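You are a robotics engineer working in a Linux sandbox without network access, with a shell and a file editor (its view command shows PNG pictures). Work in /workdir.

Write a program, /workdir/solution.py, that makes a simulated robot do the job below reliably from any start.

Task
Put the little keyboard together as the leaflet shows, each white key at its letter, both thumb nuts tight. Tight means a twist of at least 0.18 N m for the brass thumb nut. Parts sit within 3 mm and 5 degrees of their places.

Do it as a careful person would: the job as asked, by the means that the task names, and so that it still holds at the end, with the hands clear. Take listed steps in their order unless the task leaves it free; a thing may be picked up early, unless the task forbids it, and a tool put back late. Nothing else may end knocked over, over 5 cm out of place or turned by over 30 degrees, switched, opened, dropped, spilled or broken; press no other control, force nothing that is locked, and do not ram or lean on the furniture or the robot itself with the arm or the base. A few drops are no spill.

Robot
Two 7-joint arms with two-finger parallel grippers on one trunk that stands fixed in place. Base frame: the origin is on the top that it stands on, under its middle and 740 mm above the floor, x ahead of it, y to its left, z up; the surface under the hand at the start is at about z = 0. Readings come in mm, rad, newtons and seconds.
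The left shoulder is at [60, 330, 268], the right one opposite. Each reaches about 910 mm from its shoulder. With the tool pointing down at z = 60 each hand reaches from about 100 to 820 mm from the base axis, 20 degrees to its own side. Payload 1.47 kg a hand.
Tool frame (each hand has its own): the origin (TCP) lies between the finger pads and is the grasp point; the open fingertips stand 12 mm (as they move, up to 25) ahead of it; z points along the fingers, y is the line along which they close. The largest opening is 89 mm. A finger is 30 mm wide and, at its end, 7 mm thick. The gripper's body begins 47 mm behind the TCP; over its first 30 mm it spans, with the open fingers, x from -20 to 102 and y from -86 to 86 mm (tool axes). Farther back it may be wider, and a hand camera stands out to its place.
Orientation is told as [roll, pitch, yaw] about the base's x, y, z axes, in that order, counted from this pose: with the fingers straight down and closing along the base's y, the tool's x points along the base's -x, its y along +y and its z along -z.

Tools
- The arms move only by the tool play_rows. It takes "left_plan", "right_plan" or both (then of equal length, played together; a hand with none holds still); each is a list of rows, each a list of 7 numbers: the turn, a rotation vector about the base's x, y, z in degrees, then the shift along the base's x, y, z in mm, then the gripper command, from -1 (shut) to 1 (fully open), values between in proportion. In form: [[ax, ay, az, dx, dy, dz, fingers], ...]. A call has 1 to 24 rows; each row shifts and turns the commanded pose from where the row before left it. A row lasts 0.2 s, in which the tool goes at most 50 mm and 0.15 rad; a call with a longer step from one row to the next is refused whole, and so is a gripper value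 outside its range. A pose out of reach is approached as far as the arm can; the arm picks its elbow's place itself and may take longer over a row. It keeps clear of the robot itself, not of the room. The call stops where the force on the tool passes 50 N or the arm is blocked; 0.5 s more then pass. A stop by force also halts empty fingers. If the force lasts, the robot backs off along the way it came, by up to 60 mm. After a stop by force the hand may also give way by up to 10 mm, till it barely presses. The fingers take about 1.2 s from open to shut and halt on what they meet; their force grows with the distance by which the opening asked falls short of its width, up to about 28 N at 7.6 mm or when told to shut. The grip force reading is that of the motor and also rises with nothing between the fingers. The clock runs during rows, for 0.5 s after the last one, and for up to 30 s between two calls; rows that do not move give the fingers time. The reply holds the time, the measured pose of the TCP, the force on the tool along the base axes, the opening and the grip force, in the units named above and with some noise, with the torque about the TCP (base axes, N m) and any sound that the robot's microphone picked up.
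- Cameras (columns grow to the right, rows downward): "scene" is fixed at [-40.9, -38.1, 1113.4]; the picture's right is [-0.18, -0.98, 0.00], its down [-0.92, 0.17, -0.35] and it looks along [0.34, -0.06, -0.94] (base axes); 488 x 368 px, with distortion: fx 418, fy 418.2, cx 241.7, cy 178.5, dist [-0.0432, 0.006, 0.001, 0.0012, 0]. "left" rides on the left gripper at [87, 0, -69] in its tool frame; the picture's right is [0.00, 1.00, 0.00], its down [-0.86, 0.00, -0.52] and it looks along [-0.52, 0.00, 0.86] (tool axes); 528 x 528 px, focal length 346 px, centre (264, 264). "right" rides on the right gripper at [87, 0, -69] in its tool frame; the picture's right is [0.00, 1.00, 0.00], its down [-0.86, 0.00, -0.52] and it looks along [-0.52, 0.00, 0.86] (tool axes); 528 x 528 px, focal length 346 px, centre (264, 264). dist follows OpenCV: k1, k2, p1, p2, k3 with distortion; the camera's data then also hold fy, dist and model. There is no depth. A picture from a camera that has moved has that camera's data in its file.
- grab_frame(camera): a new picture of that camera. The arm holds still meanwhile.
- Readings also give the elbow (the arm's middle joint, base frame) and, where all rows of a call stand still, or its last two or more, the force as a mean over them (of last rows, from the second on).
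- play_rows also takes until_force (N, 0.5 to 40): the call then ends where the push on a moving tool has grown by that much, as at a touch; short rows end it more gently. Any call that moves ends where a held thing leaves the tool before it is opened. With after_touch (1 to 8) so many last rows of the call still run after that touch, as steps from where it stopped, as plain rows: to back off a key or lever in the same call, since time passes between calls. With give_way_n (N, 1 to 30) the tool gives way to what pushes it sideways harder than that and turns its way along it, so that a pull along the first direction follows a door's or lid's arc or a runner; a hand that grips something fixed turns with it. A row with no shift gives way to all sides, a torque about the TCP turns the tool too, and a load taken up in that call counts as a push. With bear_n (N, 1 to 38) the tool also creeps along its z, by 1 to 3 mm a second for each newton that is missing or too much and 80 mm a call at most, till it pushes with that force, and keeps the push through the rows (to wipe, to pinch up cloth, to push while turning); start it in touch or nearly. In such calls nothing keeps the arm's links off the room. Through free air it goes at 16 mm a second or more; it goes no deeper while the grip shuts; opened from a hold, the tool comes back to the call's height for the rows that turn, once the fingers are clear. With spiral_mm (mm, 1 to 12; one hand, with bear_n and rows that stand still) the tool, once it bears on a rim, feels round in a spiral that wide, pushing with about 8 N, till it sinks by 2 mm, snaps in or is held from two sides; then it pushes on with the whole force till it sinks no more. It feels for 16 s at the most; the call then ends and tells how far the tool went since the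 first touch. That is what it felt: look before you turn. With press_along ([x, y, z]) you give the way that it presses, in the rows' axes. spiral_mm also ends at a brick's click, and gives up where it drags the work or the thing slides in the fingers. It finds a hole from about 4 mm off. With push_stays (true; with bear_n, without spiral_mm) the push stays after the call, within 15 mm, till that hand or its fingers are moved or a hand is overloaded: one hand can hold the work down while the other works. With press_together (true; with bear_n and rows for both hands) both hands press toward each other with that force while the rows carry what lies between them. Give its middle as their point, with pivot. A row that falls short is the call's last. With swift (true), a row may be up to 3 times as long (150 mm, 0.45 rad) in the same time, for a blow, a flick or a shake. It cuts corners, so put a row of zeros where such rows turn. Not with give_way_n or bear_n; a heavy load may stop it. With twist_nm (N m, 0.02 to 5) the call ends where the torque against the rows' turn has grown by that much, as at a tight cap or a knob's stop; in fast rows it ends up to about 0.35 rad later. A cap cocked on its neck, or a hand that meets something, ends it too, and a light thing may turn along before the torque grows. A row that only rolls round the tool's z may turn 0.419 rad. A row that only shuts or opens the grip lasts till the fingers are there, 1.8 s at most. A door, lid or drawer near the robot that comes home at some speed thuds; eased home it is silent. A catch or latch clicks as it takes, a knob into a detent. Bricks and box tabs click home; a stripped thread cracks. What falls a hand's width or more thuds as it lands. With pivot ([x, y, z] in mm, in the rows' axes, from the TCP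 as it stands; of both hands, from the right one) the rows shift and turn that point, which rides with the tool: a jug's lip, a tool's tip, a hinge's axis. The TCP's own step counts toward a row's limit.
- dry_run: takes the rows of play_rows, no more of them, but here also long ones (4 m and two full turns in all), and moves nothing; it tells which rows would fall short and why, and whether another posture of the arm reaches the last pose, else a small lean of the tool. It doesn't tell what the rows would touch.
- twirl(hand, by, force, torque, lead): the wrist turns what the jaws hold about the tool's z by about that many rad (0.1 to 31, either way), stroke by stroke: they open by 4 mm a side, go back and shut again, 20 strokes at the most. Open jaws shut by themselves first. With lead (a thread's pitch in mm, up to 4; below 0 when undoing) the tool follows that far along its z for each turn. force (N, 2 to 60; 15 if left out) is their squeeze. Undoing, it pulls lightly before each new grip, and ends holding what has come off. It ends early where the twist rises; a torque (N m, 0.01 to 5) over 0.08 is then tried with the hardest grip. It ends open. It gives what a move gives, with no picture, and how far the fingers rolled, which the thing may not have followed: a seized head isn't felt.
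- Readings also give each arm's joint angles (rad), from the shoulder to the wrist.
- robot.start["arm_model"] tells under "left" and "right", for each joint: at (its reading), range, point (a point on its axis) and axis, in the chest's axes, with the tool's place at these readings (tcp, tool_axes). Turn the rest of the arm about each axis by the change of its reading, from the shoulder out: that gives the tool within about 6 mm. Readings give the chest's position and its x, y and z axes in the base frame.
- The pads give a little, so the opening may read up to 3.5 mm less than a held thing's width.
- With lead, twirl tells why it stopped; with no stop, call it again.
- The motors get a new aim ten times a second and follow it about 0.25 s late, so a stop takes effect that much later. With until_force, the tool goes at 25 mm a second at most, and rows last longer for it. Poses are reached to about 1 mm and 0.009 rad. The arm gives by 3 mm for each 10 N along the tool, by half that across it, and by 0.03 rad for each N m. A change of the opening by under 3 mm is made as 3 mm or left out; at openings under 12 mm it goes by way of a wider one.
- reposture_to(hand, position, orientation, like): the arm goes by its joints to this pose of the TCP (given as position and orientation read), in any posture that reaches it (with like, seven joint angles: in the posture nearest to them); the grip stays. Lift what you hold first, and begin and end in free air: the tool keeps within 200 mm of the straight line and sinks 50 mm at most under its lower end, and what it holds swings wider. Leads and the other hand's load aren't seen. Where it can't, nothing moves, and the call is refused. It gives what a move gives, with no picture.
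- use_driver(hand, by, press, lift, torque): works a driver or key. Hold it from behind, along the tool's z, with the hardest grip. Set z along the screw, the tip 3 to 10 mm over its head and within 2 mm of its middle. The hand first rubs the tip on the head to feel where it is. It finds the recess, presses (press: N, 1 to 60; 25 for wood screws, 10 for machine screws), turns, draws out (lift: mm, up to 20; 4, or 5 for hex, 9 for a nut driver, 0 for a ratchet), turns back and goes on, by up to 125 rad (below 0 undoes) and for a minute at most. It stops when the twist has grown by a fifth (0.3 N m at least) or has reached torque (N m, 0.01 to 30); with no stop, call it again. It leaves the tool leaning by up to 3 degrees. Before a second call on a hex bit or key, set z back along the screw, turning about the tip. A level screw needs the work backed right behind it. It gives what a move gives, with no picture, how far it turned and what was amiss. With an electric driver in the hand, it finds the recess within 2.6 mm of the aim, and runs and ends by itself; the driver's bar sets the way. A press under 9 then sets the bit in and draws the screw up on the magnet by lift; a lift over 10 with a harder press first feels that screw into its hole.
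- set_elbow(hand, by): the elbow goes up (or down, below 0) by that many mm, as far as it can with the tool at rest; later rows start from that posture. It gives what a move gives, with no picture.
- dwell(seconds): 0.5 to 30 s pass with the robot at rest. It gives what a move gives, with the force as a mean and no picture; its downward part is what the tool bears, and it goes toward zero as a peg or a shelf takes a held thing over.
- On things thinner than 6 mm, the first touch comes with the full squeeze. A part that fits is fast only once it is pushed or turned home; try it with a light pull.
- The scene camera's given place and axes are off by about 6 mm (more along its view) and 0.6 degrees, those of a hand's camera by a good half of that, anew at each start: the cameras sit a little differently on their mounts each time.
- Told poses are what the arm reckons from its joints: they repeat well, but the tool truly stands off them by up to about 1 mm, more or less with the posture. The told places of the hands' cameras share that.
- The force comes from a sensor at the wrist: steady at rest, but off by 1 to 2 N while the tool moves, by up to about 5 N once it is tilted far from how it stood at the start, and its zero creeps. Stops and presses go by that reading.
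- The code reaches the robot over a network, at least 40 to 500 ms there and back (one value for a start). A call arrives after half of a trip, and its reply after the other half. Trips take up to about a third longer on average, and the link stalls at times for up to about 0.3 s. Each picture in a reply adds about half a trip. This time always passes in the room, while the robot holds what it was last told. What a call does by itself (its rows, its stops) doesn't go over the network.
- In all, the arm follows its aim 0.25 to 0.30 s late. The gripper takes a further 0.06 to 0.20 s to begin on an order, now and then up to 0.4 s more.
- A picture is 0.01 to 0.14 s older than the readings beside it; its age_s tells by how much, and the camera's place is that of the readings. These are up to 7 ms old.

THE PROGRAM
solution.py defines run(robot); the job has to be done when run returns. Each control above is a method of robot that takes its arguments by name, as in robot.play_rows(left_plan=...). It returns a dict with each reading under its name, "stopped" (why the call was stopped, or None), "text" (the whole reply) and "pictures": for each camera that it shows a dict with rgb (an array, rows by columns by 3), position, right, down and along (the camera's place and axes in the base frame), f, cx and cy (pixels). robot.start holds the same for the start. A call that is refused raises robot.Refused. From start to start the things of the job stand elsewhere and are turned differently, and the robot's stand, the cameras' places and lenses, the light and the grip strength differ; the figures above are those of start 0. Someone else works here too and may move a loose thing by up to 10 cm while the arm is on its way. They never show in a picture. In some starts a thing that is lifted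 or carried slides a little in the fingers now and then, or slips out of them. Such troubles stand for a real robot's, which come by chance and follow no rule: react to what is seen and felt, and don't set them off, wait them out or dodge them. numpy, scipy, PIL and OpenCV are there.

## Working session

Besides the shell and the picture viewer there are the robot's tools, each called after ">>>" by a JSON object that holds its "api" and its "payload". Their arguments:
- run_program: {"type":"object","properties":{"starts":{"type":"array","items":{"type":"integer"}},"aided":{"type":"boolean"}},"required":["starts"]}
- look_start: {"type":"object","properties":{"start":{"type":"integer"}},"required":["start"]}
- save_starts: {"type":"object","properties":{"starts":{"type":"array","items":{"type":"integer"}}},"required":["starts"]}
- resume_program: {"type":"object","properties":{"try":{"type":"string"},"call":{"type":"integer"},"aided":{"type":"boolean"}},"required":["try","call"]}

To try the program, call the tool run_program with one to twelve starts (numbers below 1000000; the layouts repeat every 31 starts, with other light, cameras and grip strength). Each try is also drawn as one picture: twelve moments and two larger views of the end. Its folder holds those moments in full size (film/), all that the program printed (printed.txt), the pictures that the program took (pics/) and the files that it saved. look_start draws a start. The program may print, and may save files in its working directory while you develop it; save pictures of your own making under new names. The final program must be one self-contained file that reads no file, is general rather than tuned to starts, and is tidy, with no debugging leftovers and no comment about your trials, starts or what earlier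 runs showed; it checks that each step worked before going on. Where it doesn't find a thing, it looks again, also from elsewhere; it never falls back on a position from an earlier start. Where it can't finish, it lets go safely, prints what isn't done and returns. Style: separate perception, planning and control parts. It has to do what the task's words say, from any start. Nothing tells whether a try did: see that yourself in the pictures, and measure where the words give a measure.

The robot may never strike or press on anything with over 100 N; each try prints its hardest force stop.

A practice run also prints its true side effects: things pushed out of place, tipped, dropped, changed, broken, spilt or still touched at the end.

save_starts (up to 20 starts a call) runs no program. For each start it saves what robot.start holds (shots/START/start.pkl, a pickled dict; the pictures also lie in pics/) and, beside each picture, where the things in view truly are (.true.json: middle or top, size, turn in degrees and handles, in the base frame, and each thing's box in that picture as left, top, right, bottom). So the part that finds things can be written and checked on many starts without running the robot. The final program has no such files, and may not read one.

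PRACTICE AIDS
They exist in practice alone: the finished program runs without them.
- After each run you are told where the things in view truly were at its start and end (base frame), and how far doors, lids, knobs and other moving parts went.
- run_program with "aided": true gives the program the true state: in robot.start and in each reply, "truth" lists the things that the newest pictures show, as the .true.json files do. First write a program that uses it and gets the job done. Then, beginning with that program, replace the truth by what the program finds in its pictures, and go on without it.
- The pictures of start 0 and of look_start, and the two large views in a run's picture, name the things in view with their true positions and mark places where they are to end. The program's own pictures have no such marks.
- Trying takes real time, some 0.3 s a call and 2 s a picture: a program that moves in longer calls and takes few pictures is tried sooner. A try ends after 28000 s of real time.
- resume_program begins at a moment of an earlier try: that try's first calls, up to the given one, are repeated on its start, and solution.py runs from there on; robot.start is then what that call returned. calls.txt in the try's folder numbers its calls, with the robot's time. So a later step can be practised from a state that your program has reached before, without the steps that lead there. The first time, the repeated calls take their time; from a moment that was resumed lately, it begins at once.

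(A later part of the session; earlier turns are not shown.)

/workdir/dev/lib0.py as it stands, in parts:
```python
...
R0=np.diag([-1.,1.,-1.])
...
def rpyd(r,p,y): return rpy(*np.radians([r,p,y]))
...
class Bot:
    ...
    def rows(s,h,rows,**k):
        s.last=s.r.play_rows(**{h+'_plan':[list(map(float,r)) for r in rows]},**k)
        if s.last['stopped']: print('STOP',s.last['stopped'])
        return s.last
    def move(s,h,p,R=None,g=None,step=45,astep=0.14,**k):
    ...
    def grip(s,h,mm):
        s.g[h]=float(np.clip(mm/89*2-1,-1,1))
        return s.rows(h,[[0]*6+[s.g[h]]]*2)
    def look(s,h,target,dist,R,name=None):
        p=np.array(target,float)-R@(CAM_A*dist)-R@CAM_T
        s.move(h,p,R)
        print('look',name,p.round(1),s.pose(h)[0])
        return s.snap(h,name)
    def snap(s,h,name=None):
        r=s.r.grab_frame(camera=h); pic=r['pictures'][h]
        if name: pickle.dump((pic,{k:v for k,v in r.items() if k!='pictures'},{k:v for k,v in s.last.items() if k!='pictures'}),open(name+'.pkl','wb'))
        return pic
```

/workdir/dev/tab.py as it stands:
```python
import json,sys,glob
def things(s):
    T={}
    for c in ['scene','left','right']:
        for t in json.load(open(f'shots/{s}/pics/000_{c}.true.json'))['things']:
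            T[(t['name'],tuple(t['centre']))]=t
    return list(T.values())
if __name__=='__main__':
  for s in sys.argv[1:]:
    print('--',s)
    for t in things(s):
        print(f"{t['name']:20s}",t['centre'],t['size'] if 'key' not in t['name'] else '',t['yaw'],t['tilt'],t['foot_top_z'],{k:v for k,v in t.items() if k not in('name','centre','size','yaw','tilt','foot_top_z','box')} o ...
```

```bash
cd /workdir; ls -R runs/004_start0 | head -40; cat runs/004_start0/calls.txt | cut -c1-200; cat > dev/show.py <<'E'
import sys,pickle,cv2,numpy as np
def load(f):
    if f.endswith('.pkl'): return pickle.load(open(f,'rb'))[0]['rgb']
    return cv2.imread(f)[...,::-1]
if __name__=='__main__':
    sc=float(sys.argv[1]); gam=float(sys.argv[2]); cols=int(sys.argv[3])
    ims=[load(f)[::-1,::-1] for f in sys.argv[4:]]
    ims=[cv2.resize((255*(i/255.)**gam).astype(np.uint8),None,fx=sc,fy=sc,interpolation=cv2.INTER_CUBIC if sc>1 else cv2.INTER_AREA) for i in ims]
    while len(ims)%cols: ims.append(ims[0]*0)
    M=np.vstack([np.hstack(ims[i:i+cols]) for i in range(0,len(ims),cols)])
    cv2.imwrite('v/a.png',M[...,::-1])
E
python3 dev/show.py 1.7 0.7 2 runs/004_start0/leaf.pkl runs/004_start0/top.pkl
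```

```text
runs/004_start0:
calls.txt
film
film.png
leaf.pkl
pics
printed.txt
solution.py
top.pkl

runs/004_start0/film:
00_0s.png
01_0s.png
02_6s.png
03_6s.png
04_6s.png
05_6s.png
06_7s.png
07_7s.png
08_7s.png
09_7s.png
10_10s.png
11_10s.png

runs/004_start0/pics:
000_left.json
000_left.png
000_right.json
000_right.png
000_scene.json
000_scene.png
005_right.json
005_right.png
006_scene.json
006_scene.png
008_right.json
008_right.png
1 1.4 s play_rows
2 3.9 s play_rows
3 5.6 s play_rows
4 5.9 s grab_frame
5 6.5 s grab_frame
6 9.0 s play_rows
7 9.4 s grab_frame
```

View /workdir/v/a.png

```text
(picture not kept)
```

```bash
cd /workdir; cat > dev/geo.py <<'E'
import numpy as np, pickle, json, cv2
def loadpic(f):
    if f.endswith('.pkl'):
        return pickle.load(open(f,'rb'))[0]
    p=json.load(open(f[:-4]+'.json')); p={k:(np.array(v) if isinstance(v,list) else v) for k,v in p.items()}; p['rgb']=cv2.imread(f)[...,::-1].copy(); return p
def ray(p,u,v):
    d=p['along']+p['right']*(u-p['cx'])/p['f']+p['down']*(v-p['cy'])/p['f']; return d/np.linalg.norm(d)
def onz(p,u,v,z):
    d=ray(p,u,v); return p['position']+d*(z-p['position'][2])/d[2]
def proj(p,X):
    d=np.asarray(X,float)-p['position']; z=d@p['along']
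    return np.stack([p['cx']+p['f']*(d@p['right'])/z,p['cy']+p['f']*(d@p['down'])/z],-1)
def tri(obs):
    A=np.zeros((3,3));b=np.zeros(3)
    for p,u,v in obs:
        d=ray(p,u,v);M=np.eye(3)-np.outer(d,d);A+=M;b+=M@p['position']
    X=np.linalg.solve(A,b); return X,[np.round(proj(p,X)-[u,v],1) for p,u,v in obs]
def unflip(x,y,sc): return 527-((x+.5)/sc-.5),527-((y+.5)/sc-.5)
E
python3 - <<'E'
import sys; sys.path.insert(0,'dev')
from geo import *
L=loadpic('runs/004_start0/leaf.pkl')
print(onz(L,*unflip(131,700,1.7),0),onz(L,*unflip(856,698,1.7),0))
S=pickle.load(open('shots/0/start.pkl','rb'))['pictures']['scene']
print(tri([(L,*unflip(108,165,1.7)),(S,139,14)]))
print(onz(L,*unflip(400,490,1.7),0), onz(L,*unflip(400,735,1.7),11))
E
```

```text
[617.28734107  85.50248096   0.        ] [ 620.90556154 -339.48533888    0.        ]
(array([754.4628246 ,  79.25719336, 264.87294738]), [array([-0.6,  0.2]), array([-0.1,  0.2])])
[816.01717851 -57.57237068   0.        ] [590.65739785 -74.17398526  11.        ]
```

```bash
cd /workdir; cat > dev/e1.py <<'E'
def run(robot):
    b=Bot(robot); h='right'
    b.move('left',[330,330,340])
    b.move(h,[430,-150,340])
    def lp(y,s): return [619+135*s,y,265*s]
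    for i,(y,s) in enumerate([(-20,.6),(-235,.6)]):
        b.look(h,lp(y,s+.13),175,rpyd(0,-32,0),f'leaf{i}')
    b.move(h,[430,-150,300],rpyd(0,0,0))
    b.look(h,[445,-150,40],260,rpyd(0,31,0),'top')
    b.look(h,[480,-100,40],170,rpyd(0,31,0),'c0')
    b.look(h,[480,-230,40],170,rpyd(0,31,0),'c1')
    b.look(h,[400,-230,40],170,rpyd(0,31,0),'c2')
    b.look(h,[410,-60,40],180,rpyd(0,31,0),'c3')
    b.look(h,[450,-60,50],180,rpyd(0,-10,0),'c4')
    b.look(h,[510,-130,50],170,rpyd(0,-20,0),'c5')
    b.look(h,[510,-240,50],170,rpyd(0,-20,0),'c6')
    b.look(h,[440,-200,40],180,rpyd(0,-20,0),'c7')
    b.move(h,[430,-250,200],rpyd(0,0,0))
    b.look(h,[470,-220,50],190,rpyd(0,-10,80),'c8')
    b.look(h,[420,-50,60],180,rpyd(0,-10,80),'c9')
    b.move(h,[430,-350,200],rpyd(0,0,0))
    b.look(h,[500,-420,26],170,rpyd(0,31,0),'b0')
    b.look(h,[500,-420,26],180,rpyd(0,-15,0),'b1')
    b.look(h,[493,-400,36],180,rpyd(0,-15,-70),'b2')
    b.move(h,[430,-400,200],rpyd(0,0,0))
    b.look(h,[510,-480,26],180,rpyd(0,-15,90),'b3')
    b.move(h,[400,-400,200],rpyd(0,0,0))
    b.look(h,[300,-440,26],190,rpyd(0,31,0),'w0')
    b.look(h,[290,-450,26],180,rpyd(0,0,-70),'w1')
    b.look(h,[290,-480,26],180,rpyd(0,-10,-130),'w2')
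    b.move(h,[400,-400,250],rpyd(0,0,0))
    h='left'
    b.look(h,[510,133,26],170,rpyd(0,31,0),'k0')
    b.look(h,[340,160,26],170,rpyd(0,31,0),'k1')
    b.look(h,[520,300,20],180,rpyd(0,-20,0),'k2')
    b.look(h,[512,300,20],170,rpyd(0,31,0),'k3')
    b.look(h,[512,300,20],190,rpyd(0,-25,-90),'k4')
    b.look(h,[321,230,20],180,rpyd(0,-25,-90),'k5')
    b.move(h,[330,200,200],rpyd(0,0,-90))
    b.look(h,[195,20,10],220,rpyd(0,31,-90),'h0')
    b.look(h,[195,90,10],180,rpyd(0,0,-130),'h1')
E
cat dev/lib0.py dev/e1.py > solution.py
```

```text
(no output)
```

>>> {"api": "run_program", "payload": {"starts": [0], "aided": true}}

```text
start 0: the program ran to its end; ended at 105 s after 65 calls; force stops 0; side effects: none; picture: runs/005_start0/film.png
truly, at the start (base frame, mm): keyboard chassis middle [445.0, -150.0, 40.0], turned -90.0 degrees; low c white key middle [501.0, 189.0, 20.0], turned -88.0 degrees; d white key middle [321.0, 133.0, 20.0], turned -92.0 degrees; e white key middle [501.0, 77.0, 20.0], turned -89.0 degrees; f white key middle [321.0, 245.0, 20.0], turned -91.0 degrees; g white key middle [321.0, 77.0, 20.0], turned -88.0 degrees; a white key middle [501.0, 133.0, 20.0], turned -92.0 degrees; b white key middle [321.0, 189.0, 20.0], turned -89.0 degrees; high c white key middle [512.0, 307.0, 19.0], turned -6.0 degrees; black key middle [493.0, -365.0, 26.0], turned -88.0 degrees; black key middle [493.0, -410.0, 26.0], turned -91.0 degrees; black key middle [560.0, -455.0, 26.0], turned -101.0 degrees; black key middle [493.0, -500.0, 26.0], turned -92.0 degrees; black key middle [544.0, -582.0, 26.0], turned -124.0 degrees; pitch wheel middle [198.0, -455.0, 25.0], turned 117.0 degrees; modulation wheel middle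 [299.0, -493.0, 36.0], turned 105.0 degrees
truly, at the end (base frame, mm): keyboard chassis middle [445.0, -150.0, 40.0], turned -90.0 degrees; low c white key middle [501.0, 189.0, 20.0], turned -88.0 degrees; d white key middle [321.0, 133.0, 20.0], turned -92.0 degrees; e white key middle [501.0, 77.0, 20.0], turned -89.0 degrees; f white key middle [321.0, 245.0, 20.0], turned -91.0 degrees; g white key middle [321.0, 77.0, 20.0], turned -88.0 degrees; a white key middle [501.0, 133.0, 20.0], turned -92.0 degrees; b white key middle [321.0, 189.0, 20.0], turned -89.0 degrees; high c white key middle [512.0, 307.0, 19.0], turned -6.0 degrees; black key middle [493.0, -365.0, 26.0], turned -88.0 degrees; black key middle [493.0, -410.0, 26.0], turned -91.0 degrees; black key middle [560.0, -455.0, 26.0], turned -101.0 degrees; black key middle [493.0, -500.0, 26.0], turned -92.0 degrees; black key middle [544.0, -582.0, 26.0], turned -124.0 degrees; pitch wheel middle [198.0, -455.0, 25.0], turned 117.0 degrees; modulation wheel middle [299.0, -493.0, 36.0], turned 105.0 degrees
look leaf0 [671.8 -20.  260.2] [671.7 -19.7 259.5]
look leaf1 [ 671.8 -235.   260.2] [ 672.7 -236.7  260. ]
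look top [ 483.5 -150.   196.1] [ 483.7 -150.6  196.9]
look c0 [ 518.7 -100.   106.1] [519.2 -99.5 104.7]
look c1 [ 518.7 -230.   106.1] [ 519.  -228.2  106.2]
look c2 [ 438.7 -230.   106.1] [ 438.8 -231.2  106.1]
look c3 [448.7 -60.  116.1] [449.2 -61.5 116.2]
look c4 [429.3 -60.  132.8] [428.6 -59.2 133.2]
look c5 [ 483.  -130.   121.7] [ 483.2 -129.6  121.9]
look c6 [ 483.  -240.   121.7] [ 481.9 -239.4  121.4]
look c7 [ 405.2 -200.   117.9] [ 405.3 -199.8  117.6]
look c8 [ 465.3 -246.9  140.3] [ 456.7 -247.7  154. ]
look c9 [416.4 -70.4 142.8] [415.6 -71.2 143.8]
look b0 [ 538.7 -420.    92.1] [ 537.9 -419.6   91.9]
look b1 [ 472.2 -420.   106.7] [ 472.2 -419.6  106.9]
look b2 [ 483.5 -373.8  116.7] [ 484.2 -375.   117. ]
look b3 [ 510.  -507.8  106.7] [ 460.3 -441.2  164.3]
look w0 [ 338.7 -440.   112.1] [ 339.3 -439.6  112.2]
look w1 [ 287.9 -444.4  111.1] [ 288.2 -445.   111.4]
look w2 [ 303.3 -464.1  108.8] [ 303.5 -464.   108.5]
look k0 [548.7 133.   92.1] [548.4 133.4  92.7]
look k1 [378.7 160.   92.1] [379.4 160.7  91.1]
look k2 [485.2 300.   97.9] [484.6 299.6  97. ]
look k3 [550.7 300.   86.1] [550.5 299.6  86.7]
STOP stopped in row 8 (left hand): the arm was blocked (forearm on something outside); the commanded pose is now the measured one
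look k4 [512.  349.7 100.2] [532.9 319.  112. ]
STOP stopped in row 2 (left hand): the arm was blocked (forearm on something outside); the commanded pose is now the measured one
look k5 [321.  271.4  94.6] [528.6 314.8 125.2]
STOP stopped in row 3 (left hand): the arm was blocked (forearm on something outside); the commanded pose is now the measured one
look h0 [195.  -18.6 126.1] [194.4 -19.4 126.1]
look h1 [198.9  94.6  95.1] [197.4  72.3 102.2]
```

```bash
cd /workdir; R=runs/005_start0; python3 dev/show.py 1.8 0.8 2 $R/leaf0.pkl $R/leaf1.pkl; python3 -c "
import cv2
a=cv2.imread('v/a.png'); cv2.imwrite('v/a.png',a[300:])
"; ls $R/film; tail -22 $R/calls.txt | tr '\n' ';'
```

```text
00_0s.png
01_12s.png
02_19s.png
03_30s.png
04_43s.png
05_48s.png
06_59s.png
07_65s.png
08_76s.png
09_89s.png
10_96s.png
11_105s.png
44 67.8 s play_rows;45 68.2 s grab_frame;46 70.9 s play_rows;47 71.3 s grab_frame;48 75.9 s play_rows;49 79.5 s play_rows;50 79.8 s grab_frame;51 82.5 s play_rows;52 82.9 s grab_frame;53 86.2 s play_rows;54 86.6 s grab_frame;55 89.3 s play_rows;56 89.7 s grab_frame;57 93.0 s play_rows;58 93.4 s grab_frame;59 95.6 s play_rows;60 96.0 s grab_frame;61 98.3 s play_rows;62 101.3 s play_rows;63 101.7 s grab_frame;64 104.0 s play_rows;65 104.4 s grab_frame;
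```

View /workdir/v/a.png

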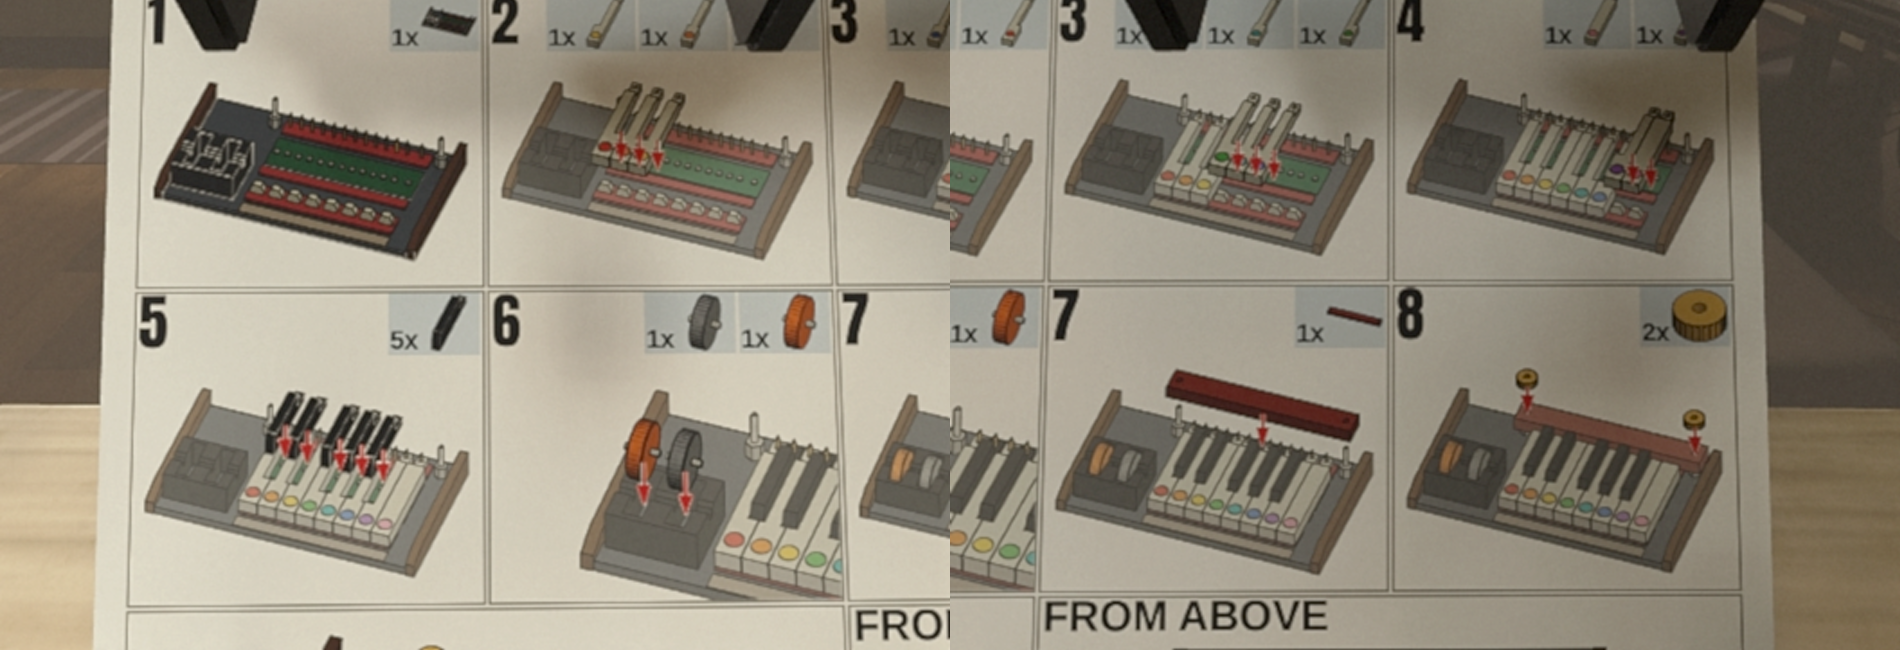

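View /workdir/runs/005_start0/film.png

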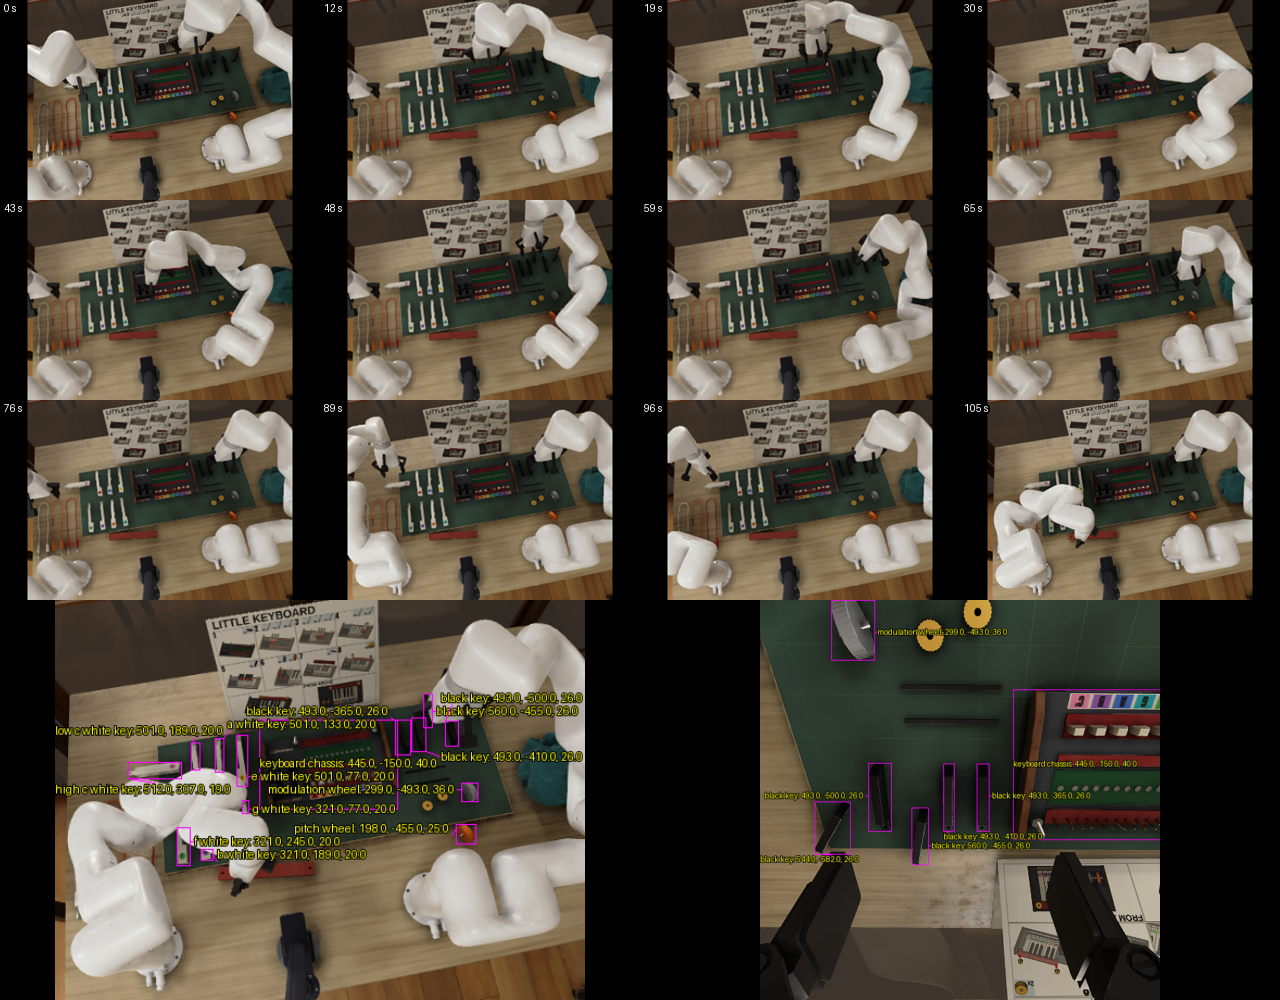

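```bash
cd /workdir; R=runs/005_start0; python3 dev/show.py 1.25 0.6 3 $R/c0.pkl $R/c3.pkl $R/c4.pkl $R/c5.pkl $R/c7.pkl $R/c9.pkl; cp v/a.png v/b.png; python3 dev/show.py 1.25 0.55 3 $R/b0.pkl $R/b1.pkl $R/b2.pkl $R/w0.pkl $R/w1.pkl $R/w2.pkl; cp v/a.png v/c.png;  python3 dev/show.py 1.25 0.8 3 $R/k0.pkl $R/k1.pkl $R/k2.pkl $R/k3.pkl $R/h0.pkl $R/h1.pkl
```

```text
(no output)
```

View /workdir/v/b.png

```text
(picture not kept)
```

View /workdir/v/c.png

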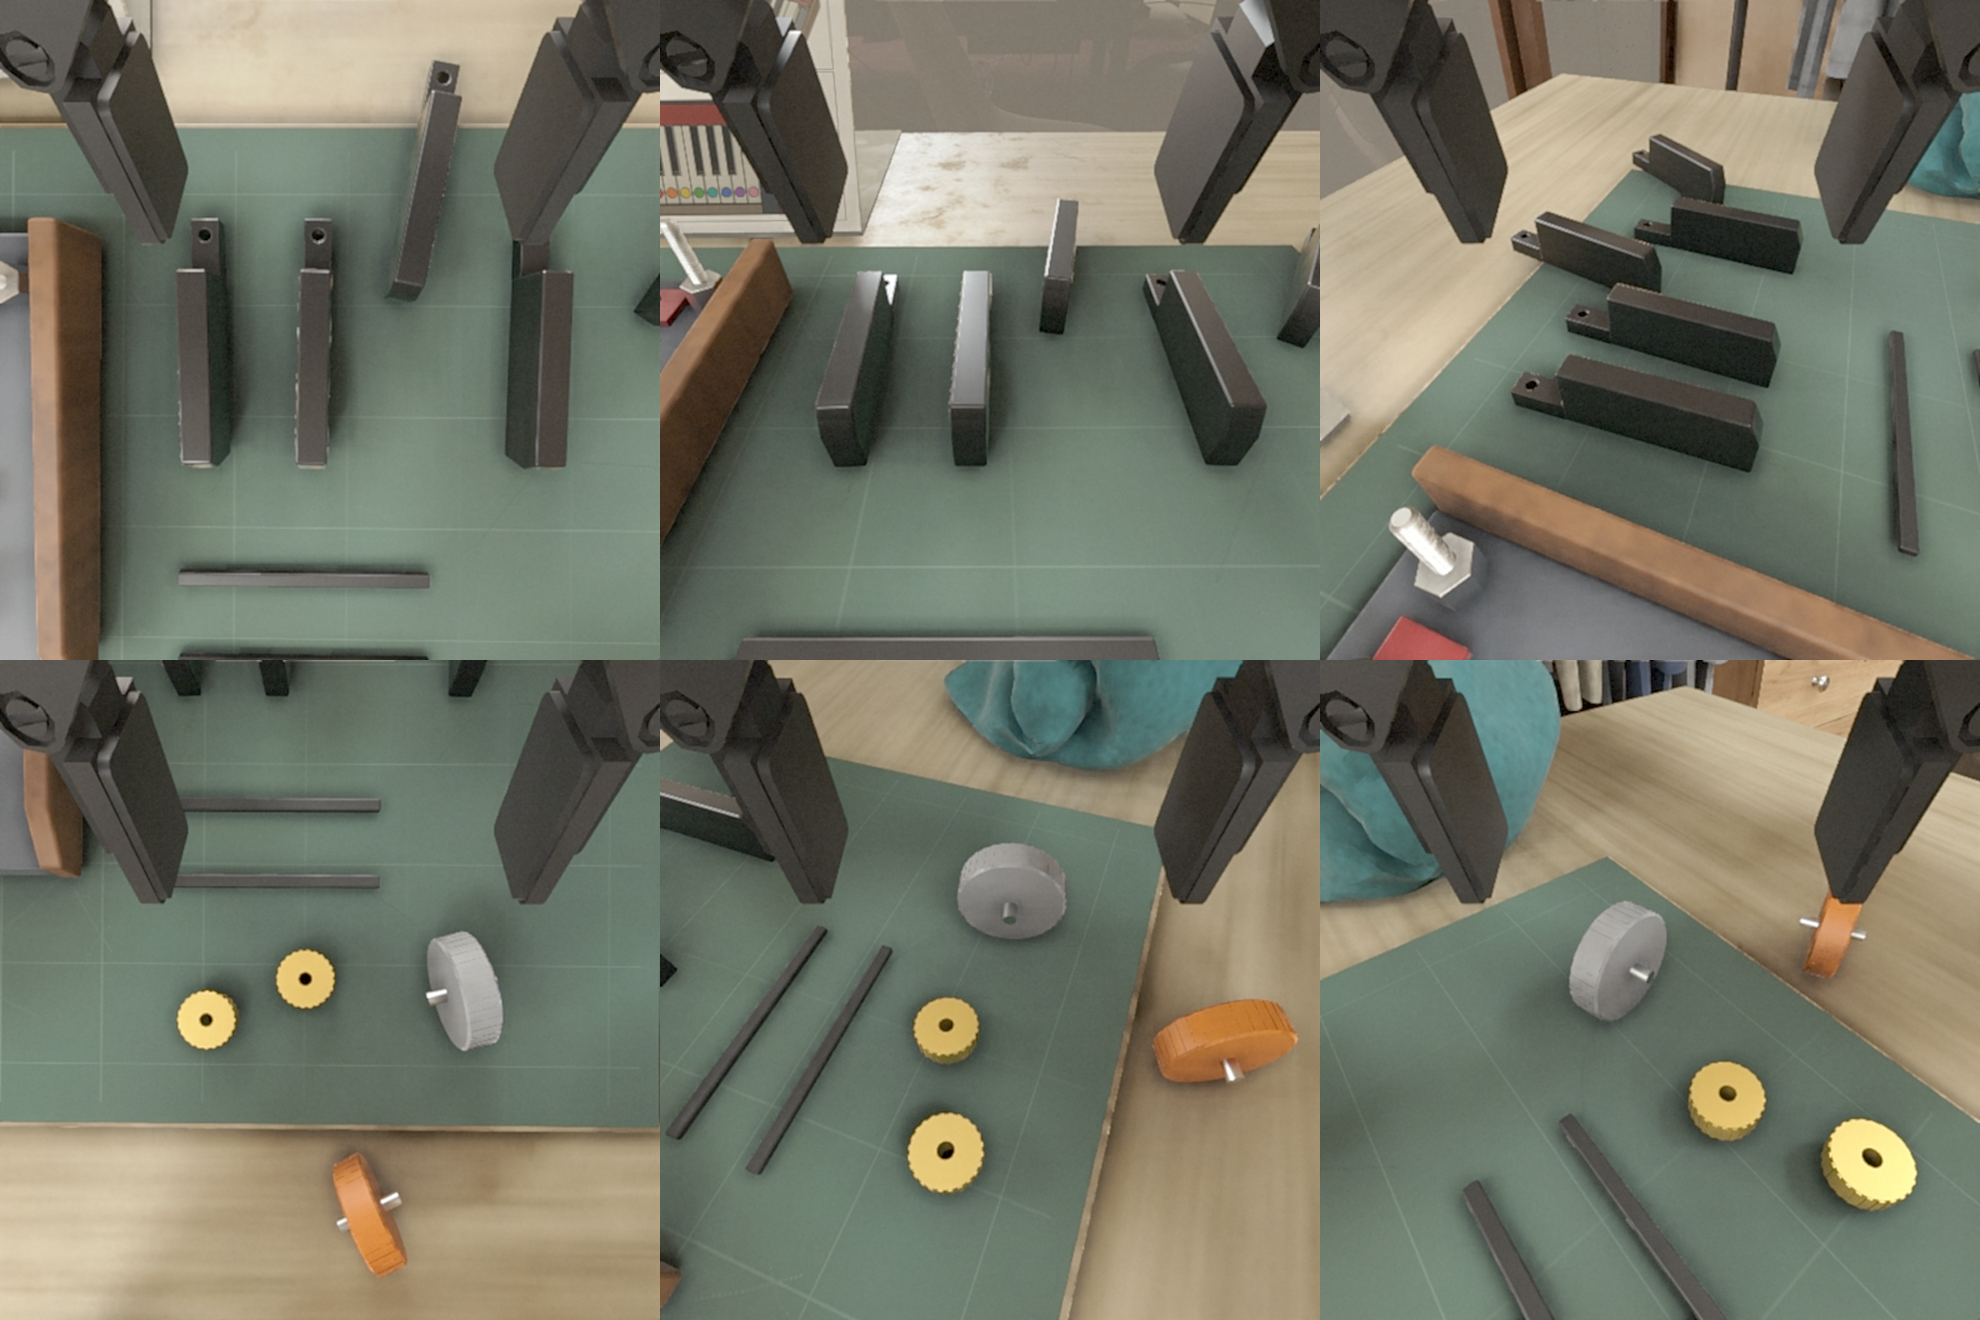

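View /workdir/v/a.png

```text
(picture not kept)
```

```bash
cd /workdir; ls -l --time-style=full-iso runs/005_start0/solution.py runs/005_start0/leaf0.pkl runs/005_start0/h1.pkl solution.py | cut -c30-
cat > dev/sift_cal.py <<'E'
import sys; sys.path.insert(0,'dev')
from geo import *
from scipy.optimize import least_squares
from scipy.spatial.transform import Rotation as Rot
def corr(p,x):
    R=np.stack([p['right'],p['down'],p['along']],1); q=dict(p)
    q['position']=p['position']+R@x[:3]; R2=R@Rot.from_rotvec(x[3:6]).as_matrix()
    q['right'],q['down'],q['along']=R2.T; q['f']=p['f']*(1+x[6]); return q
def cal(files):
    P=[loadpic(f) for f in files]; s=cv2.SIFT_create(contrastThreshold=0.015)
    m=np.full((528,528),255,np.uint8); m[325:,:140]=0; m[325:,370:]=0
    K=[s.detectAndCompute(cv2.cvtColor((255*(p['rgb']/255.)**.6).astype(np.uint8),cv2.COLOR_RGB2GRAY),m) for p in P]
    M=[]
    def rays(p,uv):
        d=p['along']+np.outer((uv[:,0]-263.5)/p['f'],p['right'])+np.outer((uv[:,1]-263.5)/p['f'],p['down']); return d/np.linalg.norm(d,axis=1)[:,None]
    def epi(a,b,ua,ub):
        da,db=rays(a,ua),rays(b,ub); t=b['position']-a['position']
        na=np.cross(t,da); nb=np.cross(t,db)
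        return 346*np.sum(na*db,1)/np.sqrt((na**2).sum(1)+(nb**2).sum(1))
    for i in range(len(P)):
        for j in range(i):
            g=[a for a,b in cv2.BFMatcher().knnMatch(K[i][1],K[j][1],k=2) if a.distance<.7*b.distance]
            if len(g)<8: continue
            ua=np.array([K[i][0][a.queryIdx].pt for a in g]); ub=np.array([K[j][0][a.trainIdx].pt for a in g])
            ok=abs(epi(P[i],P[j],ua,ub))<8
            if ok.sum()>7: M.append((i,j,ua[ok],ub[ok]))
    def f(x):
        Q=[corr(p,x) for p in P]
        return np.concatenate([epi(Q[i],Q[j],a,b) for i,j,a,b in M]+[x[:3]/10,x[3:6]/.02,x[6:]/.02])
    r=least_squares(f,np.zeros(7),loss='cauchy',f_scale=.5,x_scale=[1,1,1,.003,.003,.003,.003])
    print(len(r.fun),np.median(abs(f(np.zeros(7)))),np.median(abs(r.fun)),r.x.round(4).tolist()); return r.x
if __name__=='__main__':
    R='runs/005_start0/'
    x=cal([R+n+'.pkl' for n in 'leaf0 leaf1 top c0 c1 c2 c3 c4 c5 c6 c7 c8 c9 b0 b1 b2 b3 w0 w1 w2'.split()])
    xl=cal([R+n+'.pkl' for n in 'k0 k1 k2 k3 k4 k5 h0 h1'.split()])
    pickle.dump((x,xl),open('dev/cal0.pkl','wb'))
E
python3 dev/sift_cal.py; cat > dev/m1.py <<'E'
import sys; sys.path.insert(0,'dev')
from sift_cal import *
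x,xl=pickle.load(open('dev/cal0.pkl','rb'))
def mk(names,x):
    P=[corr(loadpic(f'runs/005_start0/{n}.pkl'),x) for n in names.split()]
    for p in P: p['cx']=p['cy']=263.5
    def T(name,*pts):
        X,e=tri([(P[int(a//660)+3*int(b//660)],*unflip(a%660,b%660,1.25)) for a,b in pts])
        print(f'{name:14s} u {-(X[1]+150):7.1f} v {X[0]-445:7.1f} w {X[2]-11:6.1f}',np.abs(e).max())
    return T
T=mk('c0 c3 c4 c5 c7 c9',x)
T('stud top',(272,220),(1041,39),(1691,209),(206,944),(1901,992))
T('dot0',(332,354),(1076,201),(1733,329),(250,1105),(1788,1101),(789,969))
T('pin0',(333,235),(1087,66),(1727,233),(263,976),(1910,1057))
T('pcb BL',(316,296),(1059,147),(1713,296),(241,1057))
T('pcb FL',(316,412),(1059,257),(1724,376),(218,1174))
T('mid BL',(316,426),(1059,267),(1726,379),(212,1189))
T('mid FL',(316,459),(1059,299),(1730,406),(203,1238))
T('front BL',(315,505),(1059,342),(1737,451))
T('front FL',(315,570),(1059,403),(1746,523))
T('label BL',(314,575),(1059,412),(1746,541),(1560,1126))
T('label FL',(314,611),(1059,446),(1754,593),(1521,1131))
T('rear BL',(316,227),(1060,79),(252,1005))
T('rear FL',(316,278),(1060,129),(246,1036))
T('cheek BL',(45,178),(812,20),(1525,216))
T('cheek BR',(68,178),(834,21),(1540,216))
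T('base back',(102,197),(855,56),(1547,250))
T('base front',(856,447),(1468,597))
T('block FL',(53,625),(831,426),(1452,490))
T('block FR',(274,626),(1037,427),(1719,490),(1549,1050))
T('block BR',(277,437),(1039,252),(1703,333),(1713,1025))
T('slot1 FL',(89,612),(865,414),(1497,487))
T('slot1 FR',(136,612),(909,414),(1555,487))
T('slot1 BL',(89,452),(867,264),(1533,338))
T('slot1 BR',(137,452),(912,264),(1578,338))
T('slot2 BL',(190,453),(961,265),(1626,339))
T('slot2 BR',(237,454),(1004,265),(1669,339))
T('notch back',(136,516),(911,323),(1570,392))
T('notch front',(136,548),(910,355),(1566,419))
T('post0 top',(345,541),(1089,367),(1773,455),(1607,1134))
T=mk('b0 b1 b2 w0 w1 w2',x)
T('bk hole',(205,235),(1532,385),(887,283))
T('bk top rear L',(177,270),(858,272),(1557,372))
T('bk top rear R',(205,270),(880,272),(1569,355))
T('bk top front L',(182,450),(817,405),(1754,419))
T('bk top front R',(210,450),(851,405),(1757,400))
T('bk foot front L',(835,464),(1752,470))
T('bk tab rear L',(191,219),(1512,389))
T('nut1',(206,1020),(946,1151),(1872,1157))
T('nut2',(305,979),(946,1025),(1727,1093))
T('axle',(428,997),(1009,918),(1647,977))
T=mk('k0 k1 k2 k3 h0 h1',xl)
T('C dot',(195,499),(926,61),(640,1175))
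T('A dot',(331,499),(1063,61))
T('C hole',(182,185),(601,847),(1861,267))
T('D hole',(340,631),(1070,213))
T('D dot',(1062,531),(844,1239),(1572,1224))
T('cover h1',(967,1265),(1747,1177),(1010,653))
T('cover h2',(1019,833),(1542,779))
E
python3 dev/m1.py
```

```text
71 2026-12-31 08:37:24.756075562 +0000 runs/005_start0/h1.pkl
30 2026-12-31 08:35:56.008879586 +0000 runs/005_start0/leaf0.pkl
74 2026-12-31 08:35:48.694536458 +0000 runs/005_start0/solution.py
74 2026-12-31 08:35:32.109651487 +0000 solution.py
2393 0.8947250606057872 0.23842299039355053 [2.5967, -2.2649, -6.7098, -0.0002, 0.004, -0.0028, 0.003]
191 0.8315156320833726 0.28359772614872286 [1.5635, 0.9361, -0.8361, 0.0075, 0.0035, -0.0057, 0.0013]
stud top       u   -73.6 v    70.6 w   55.6 1.4
dot0           u   -52.9 v    22.5 w   17.8 1.3
pin0           u   -52.8 v    69.5 w   40.6 1.7
pcb BL         u   -60.4 v    47.5 w   15.9 1.5
pcb FL         u   -59.9 v    -3.1 w   14.9 1.4
mid BL         u   -60.0 v    -8.5 w   18.5 1.8
mid FL         u   -59.8 v   -22.7 w   18.6 1.6
front BL       u   -59.8 v   -42.5 w   18.5 0.7
front FL       u   -59.9 v   -70.1 w   19.3 0.6
label BL       u   -59.8 v   -74.7 w   14.8 0.7
label FL       u   -59.8 v   -90.6 w   15.3 0.6
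rear BL        u   -60.3 v    77.4 w   18.2 1.1
rear FL        u   -60.0 v    55.0 w   19.6 0.7
cheek BL       u  -165.5 v    91.6 w   36.7 0.7
cheek BR       u  -156.7 v    91.6 w   36.5 0.6
base back      u  -156.4 v    91.8 w   12.2 1.2
base front     u  -154.1 v   -91.8 w   13.5 0.4
block FL       u  -151.1 v   -72.2 w   53.6 1.7
block FR       u   -73.2 v   -72.2 w   52.4 2.8
block BR       u   -73.3 v    -6.9 w   49.7 3.1
slot1 FL       u  -139.8 v   -69.2 w   49.8 0.4
slot1 FR       u  -122.6 v   -69.1 w   49.7 0.7
slot1 BL       u  -139.1 v   -11.4 w   50.9 1.0
slot1 BR       u  -121.9 v   -11.3 w   50.8 1.2
slot2 BL       u  -103.1 v   -11.6 w   50.5 0.8
slot2 BR       u   -86.5 v   -11.7 w   50.5 0.3
notch back     u  -122.5 v   -34.5 w   49.2 1.9
notch front    u  -122.4 v   -46.2 w   49.9 1.2
post0 top      u   -47.9 v   -52.5 w   29.9 5.8
bk hole        u   213.8 v    92.3 w    9.6 1.7
bk top rear L  u   208.8 v    74.2 w   30.2 0.3
bk top rear R  u   218.7 v    74.4 w   29.6 1.2
bk top front L u   211.6 v     3.7 w   30.2 7.0
bk top front R u   221.7 v     4.0 w   28.8 5.6
bk foot front L u   211.2 v    -2.8 w    2.5 0.6
bk tab rear L  u   207.7 v    98.2 w   10.8 0.4
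nut1           u   229.9 v  -160.3 w   14.9 0.4
nut2           u   275.1 v  -141.1 w   15.0 0.2
axle           u   329.3 v  -149.1 w   24.9 0.9
C dot          u  -337.3 v    -1.0 w   19.6 0.8
A dot          u  -284.9 v    -0.7 w   18.7 0.8
C hole         u  -346.2 v   123.3 w    9.9 0.8
D hole         u  -280.7 v   -57.0 w   11.6 0.8
D dot          u  -285.3 v  -180.8 w   19.7 0.4
cover h1       u  -304.6 v  -237.3 w    7.5 0.3
cover h2       u   -91.8 v  -262.2 w    6.2 0.1
```

```bash
cd /workdir; cat > dev/kin0.py <<'E'
from scipy.optimize import least_squares
class Kin:
    def __init__(s,start,h):
        m=start['arm_model'][h]; c=np.array(start['chest position'])
        s.at=np.array(m['at']); s.rng=np.array(m['range']); s.pt=np.array(m['point'])+c; s.ax=np.array(m['axis']); s.ax/=np.linalg.norm(s.ax,axis=1)[:,None]
        s.tcp=np.array(m['tcp'])+c; s.R=np.array(m['tool_axes']).T
    def fk(s,q):
        R=np.eye(3); t=np.zeros(3)
        for i in range(7):
            Ri=Rot.from_rotvec(s.ax[i]*(q[i]-s.at[i])).as_matrix()
            t=t+R@(s.pt[i]-Ri@s.pt[i]); R=R@Ri
        return R@s.tcp+t,R@s.R
    def ik(s,p,R):
        def f(q):
            a,b=s.fk(q); return np.r_[a-p,300*Rot.from_matrix(b@R.T).as_rotvec(),q[2]*1.,q[4]*.3,max(0,abs(q[6])-2.5)*5]
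        az=np.arctan2(p[1]-s.pt[0,1],p[0]-s.pt[0,0])*s.ax[0,2]
        rs=[least_squares(f,[az,0,0,1.2,0,1.2,j],bounds=(s.rng[:,0],s.rng[:,1])) for j in(-2,0.01,2)]
        return min(rs,key=lambda r:r.cost).x
def repost(b,h,p,R):
    q=Kin(b.r.start,h).ik(np.array(p,float),R)
    b.last=b.r.reposture_to(hand=h,position=list(map(float,p)),orientation=Rot.from_matrix(R@R0).as_euler('xyz').tolist(),like=q.tolist())
    print('repost',q.round(2)); st(b,h)
def st(b,h,n=''):
    l=b.last; print(n,l['t'],l[h+'_position'],l[h+'_orientation'],'F',l[h+'_contact_force'],'T',l[h+'_torque'],'o',l[h+'_opening'],l[h+'_grip_force'],'q',np.round(l[h+'_joint angles'],2).tolist())
E
cat > dev/e2.py <<'E'
def run(robot):
    b=Bot(robot); h='left'; D=rpyd(0,0,180)
    repost(b,'right',[300,-450,250],D)
    repost(b,h,[450,200,200],D)
    b.grip(h,34); st(b,h)
    b.move(h,[503,193.5,90],rpyd(0,0,182)); st(b,h,'fast')
    for i in range(3):
        b.last=robot.dwell(seconds=0.5); st(b,h,'dwell')
    for i in range(3):
        b.move(h,[503,193.5,90],rpyd(0,0,182)); st(b,h,'corr')
    for i in range(3):
        b.rows(h,[[0,0,0,0,0,0,b.g[h]]]); st(b,h,'zero')
    for i in range(6):
        b.rows(h,[[0,0,0,0,.3 if i<3 else -.3,0,b.g[h]]]); st(b,h,'.3')
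    b.snap(h,'g0')
    b.move(h,[503,193.5,48],rpyd(0,0,182),step=10); st(b,h,'down')
    b.snap(h,'g1')
    b.grip(h,0); st(b,h,'shut')
    b.snap(h,'g2')
    b.move(h,[503,193.5,100],step=10); st(b,h,'up')
    b.snap(h,'g3')
    b.move(h,[445,-97,110],D); st(b,h,'over')
    b.snap(h,'g4')
    b.move(h,[400,50,260],D); st(b,h,'over')
    b.move(h,[400,50,260],rpyd(80,0,180)); st(b,h,'rolled')
    b.move('right',[380,-250,330]); st(b,'right')
    b.look('right',[380,20,255],190,rpyd(0,-45,90),'under'); st(b,'right')
    print(b.last['text'])
E
cat dev/lib0.py dev/kin0.py dev/e2.py > solution.py
```

```text
(no output)
```

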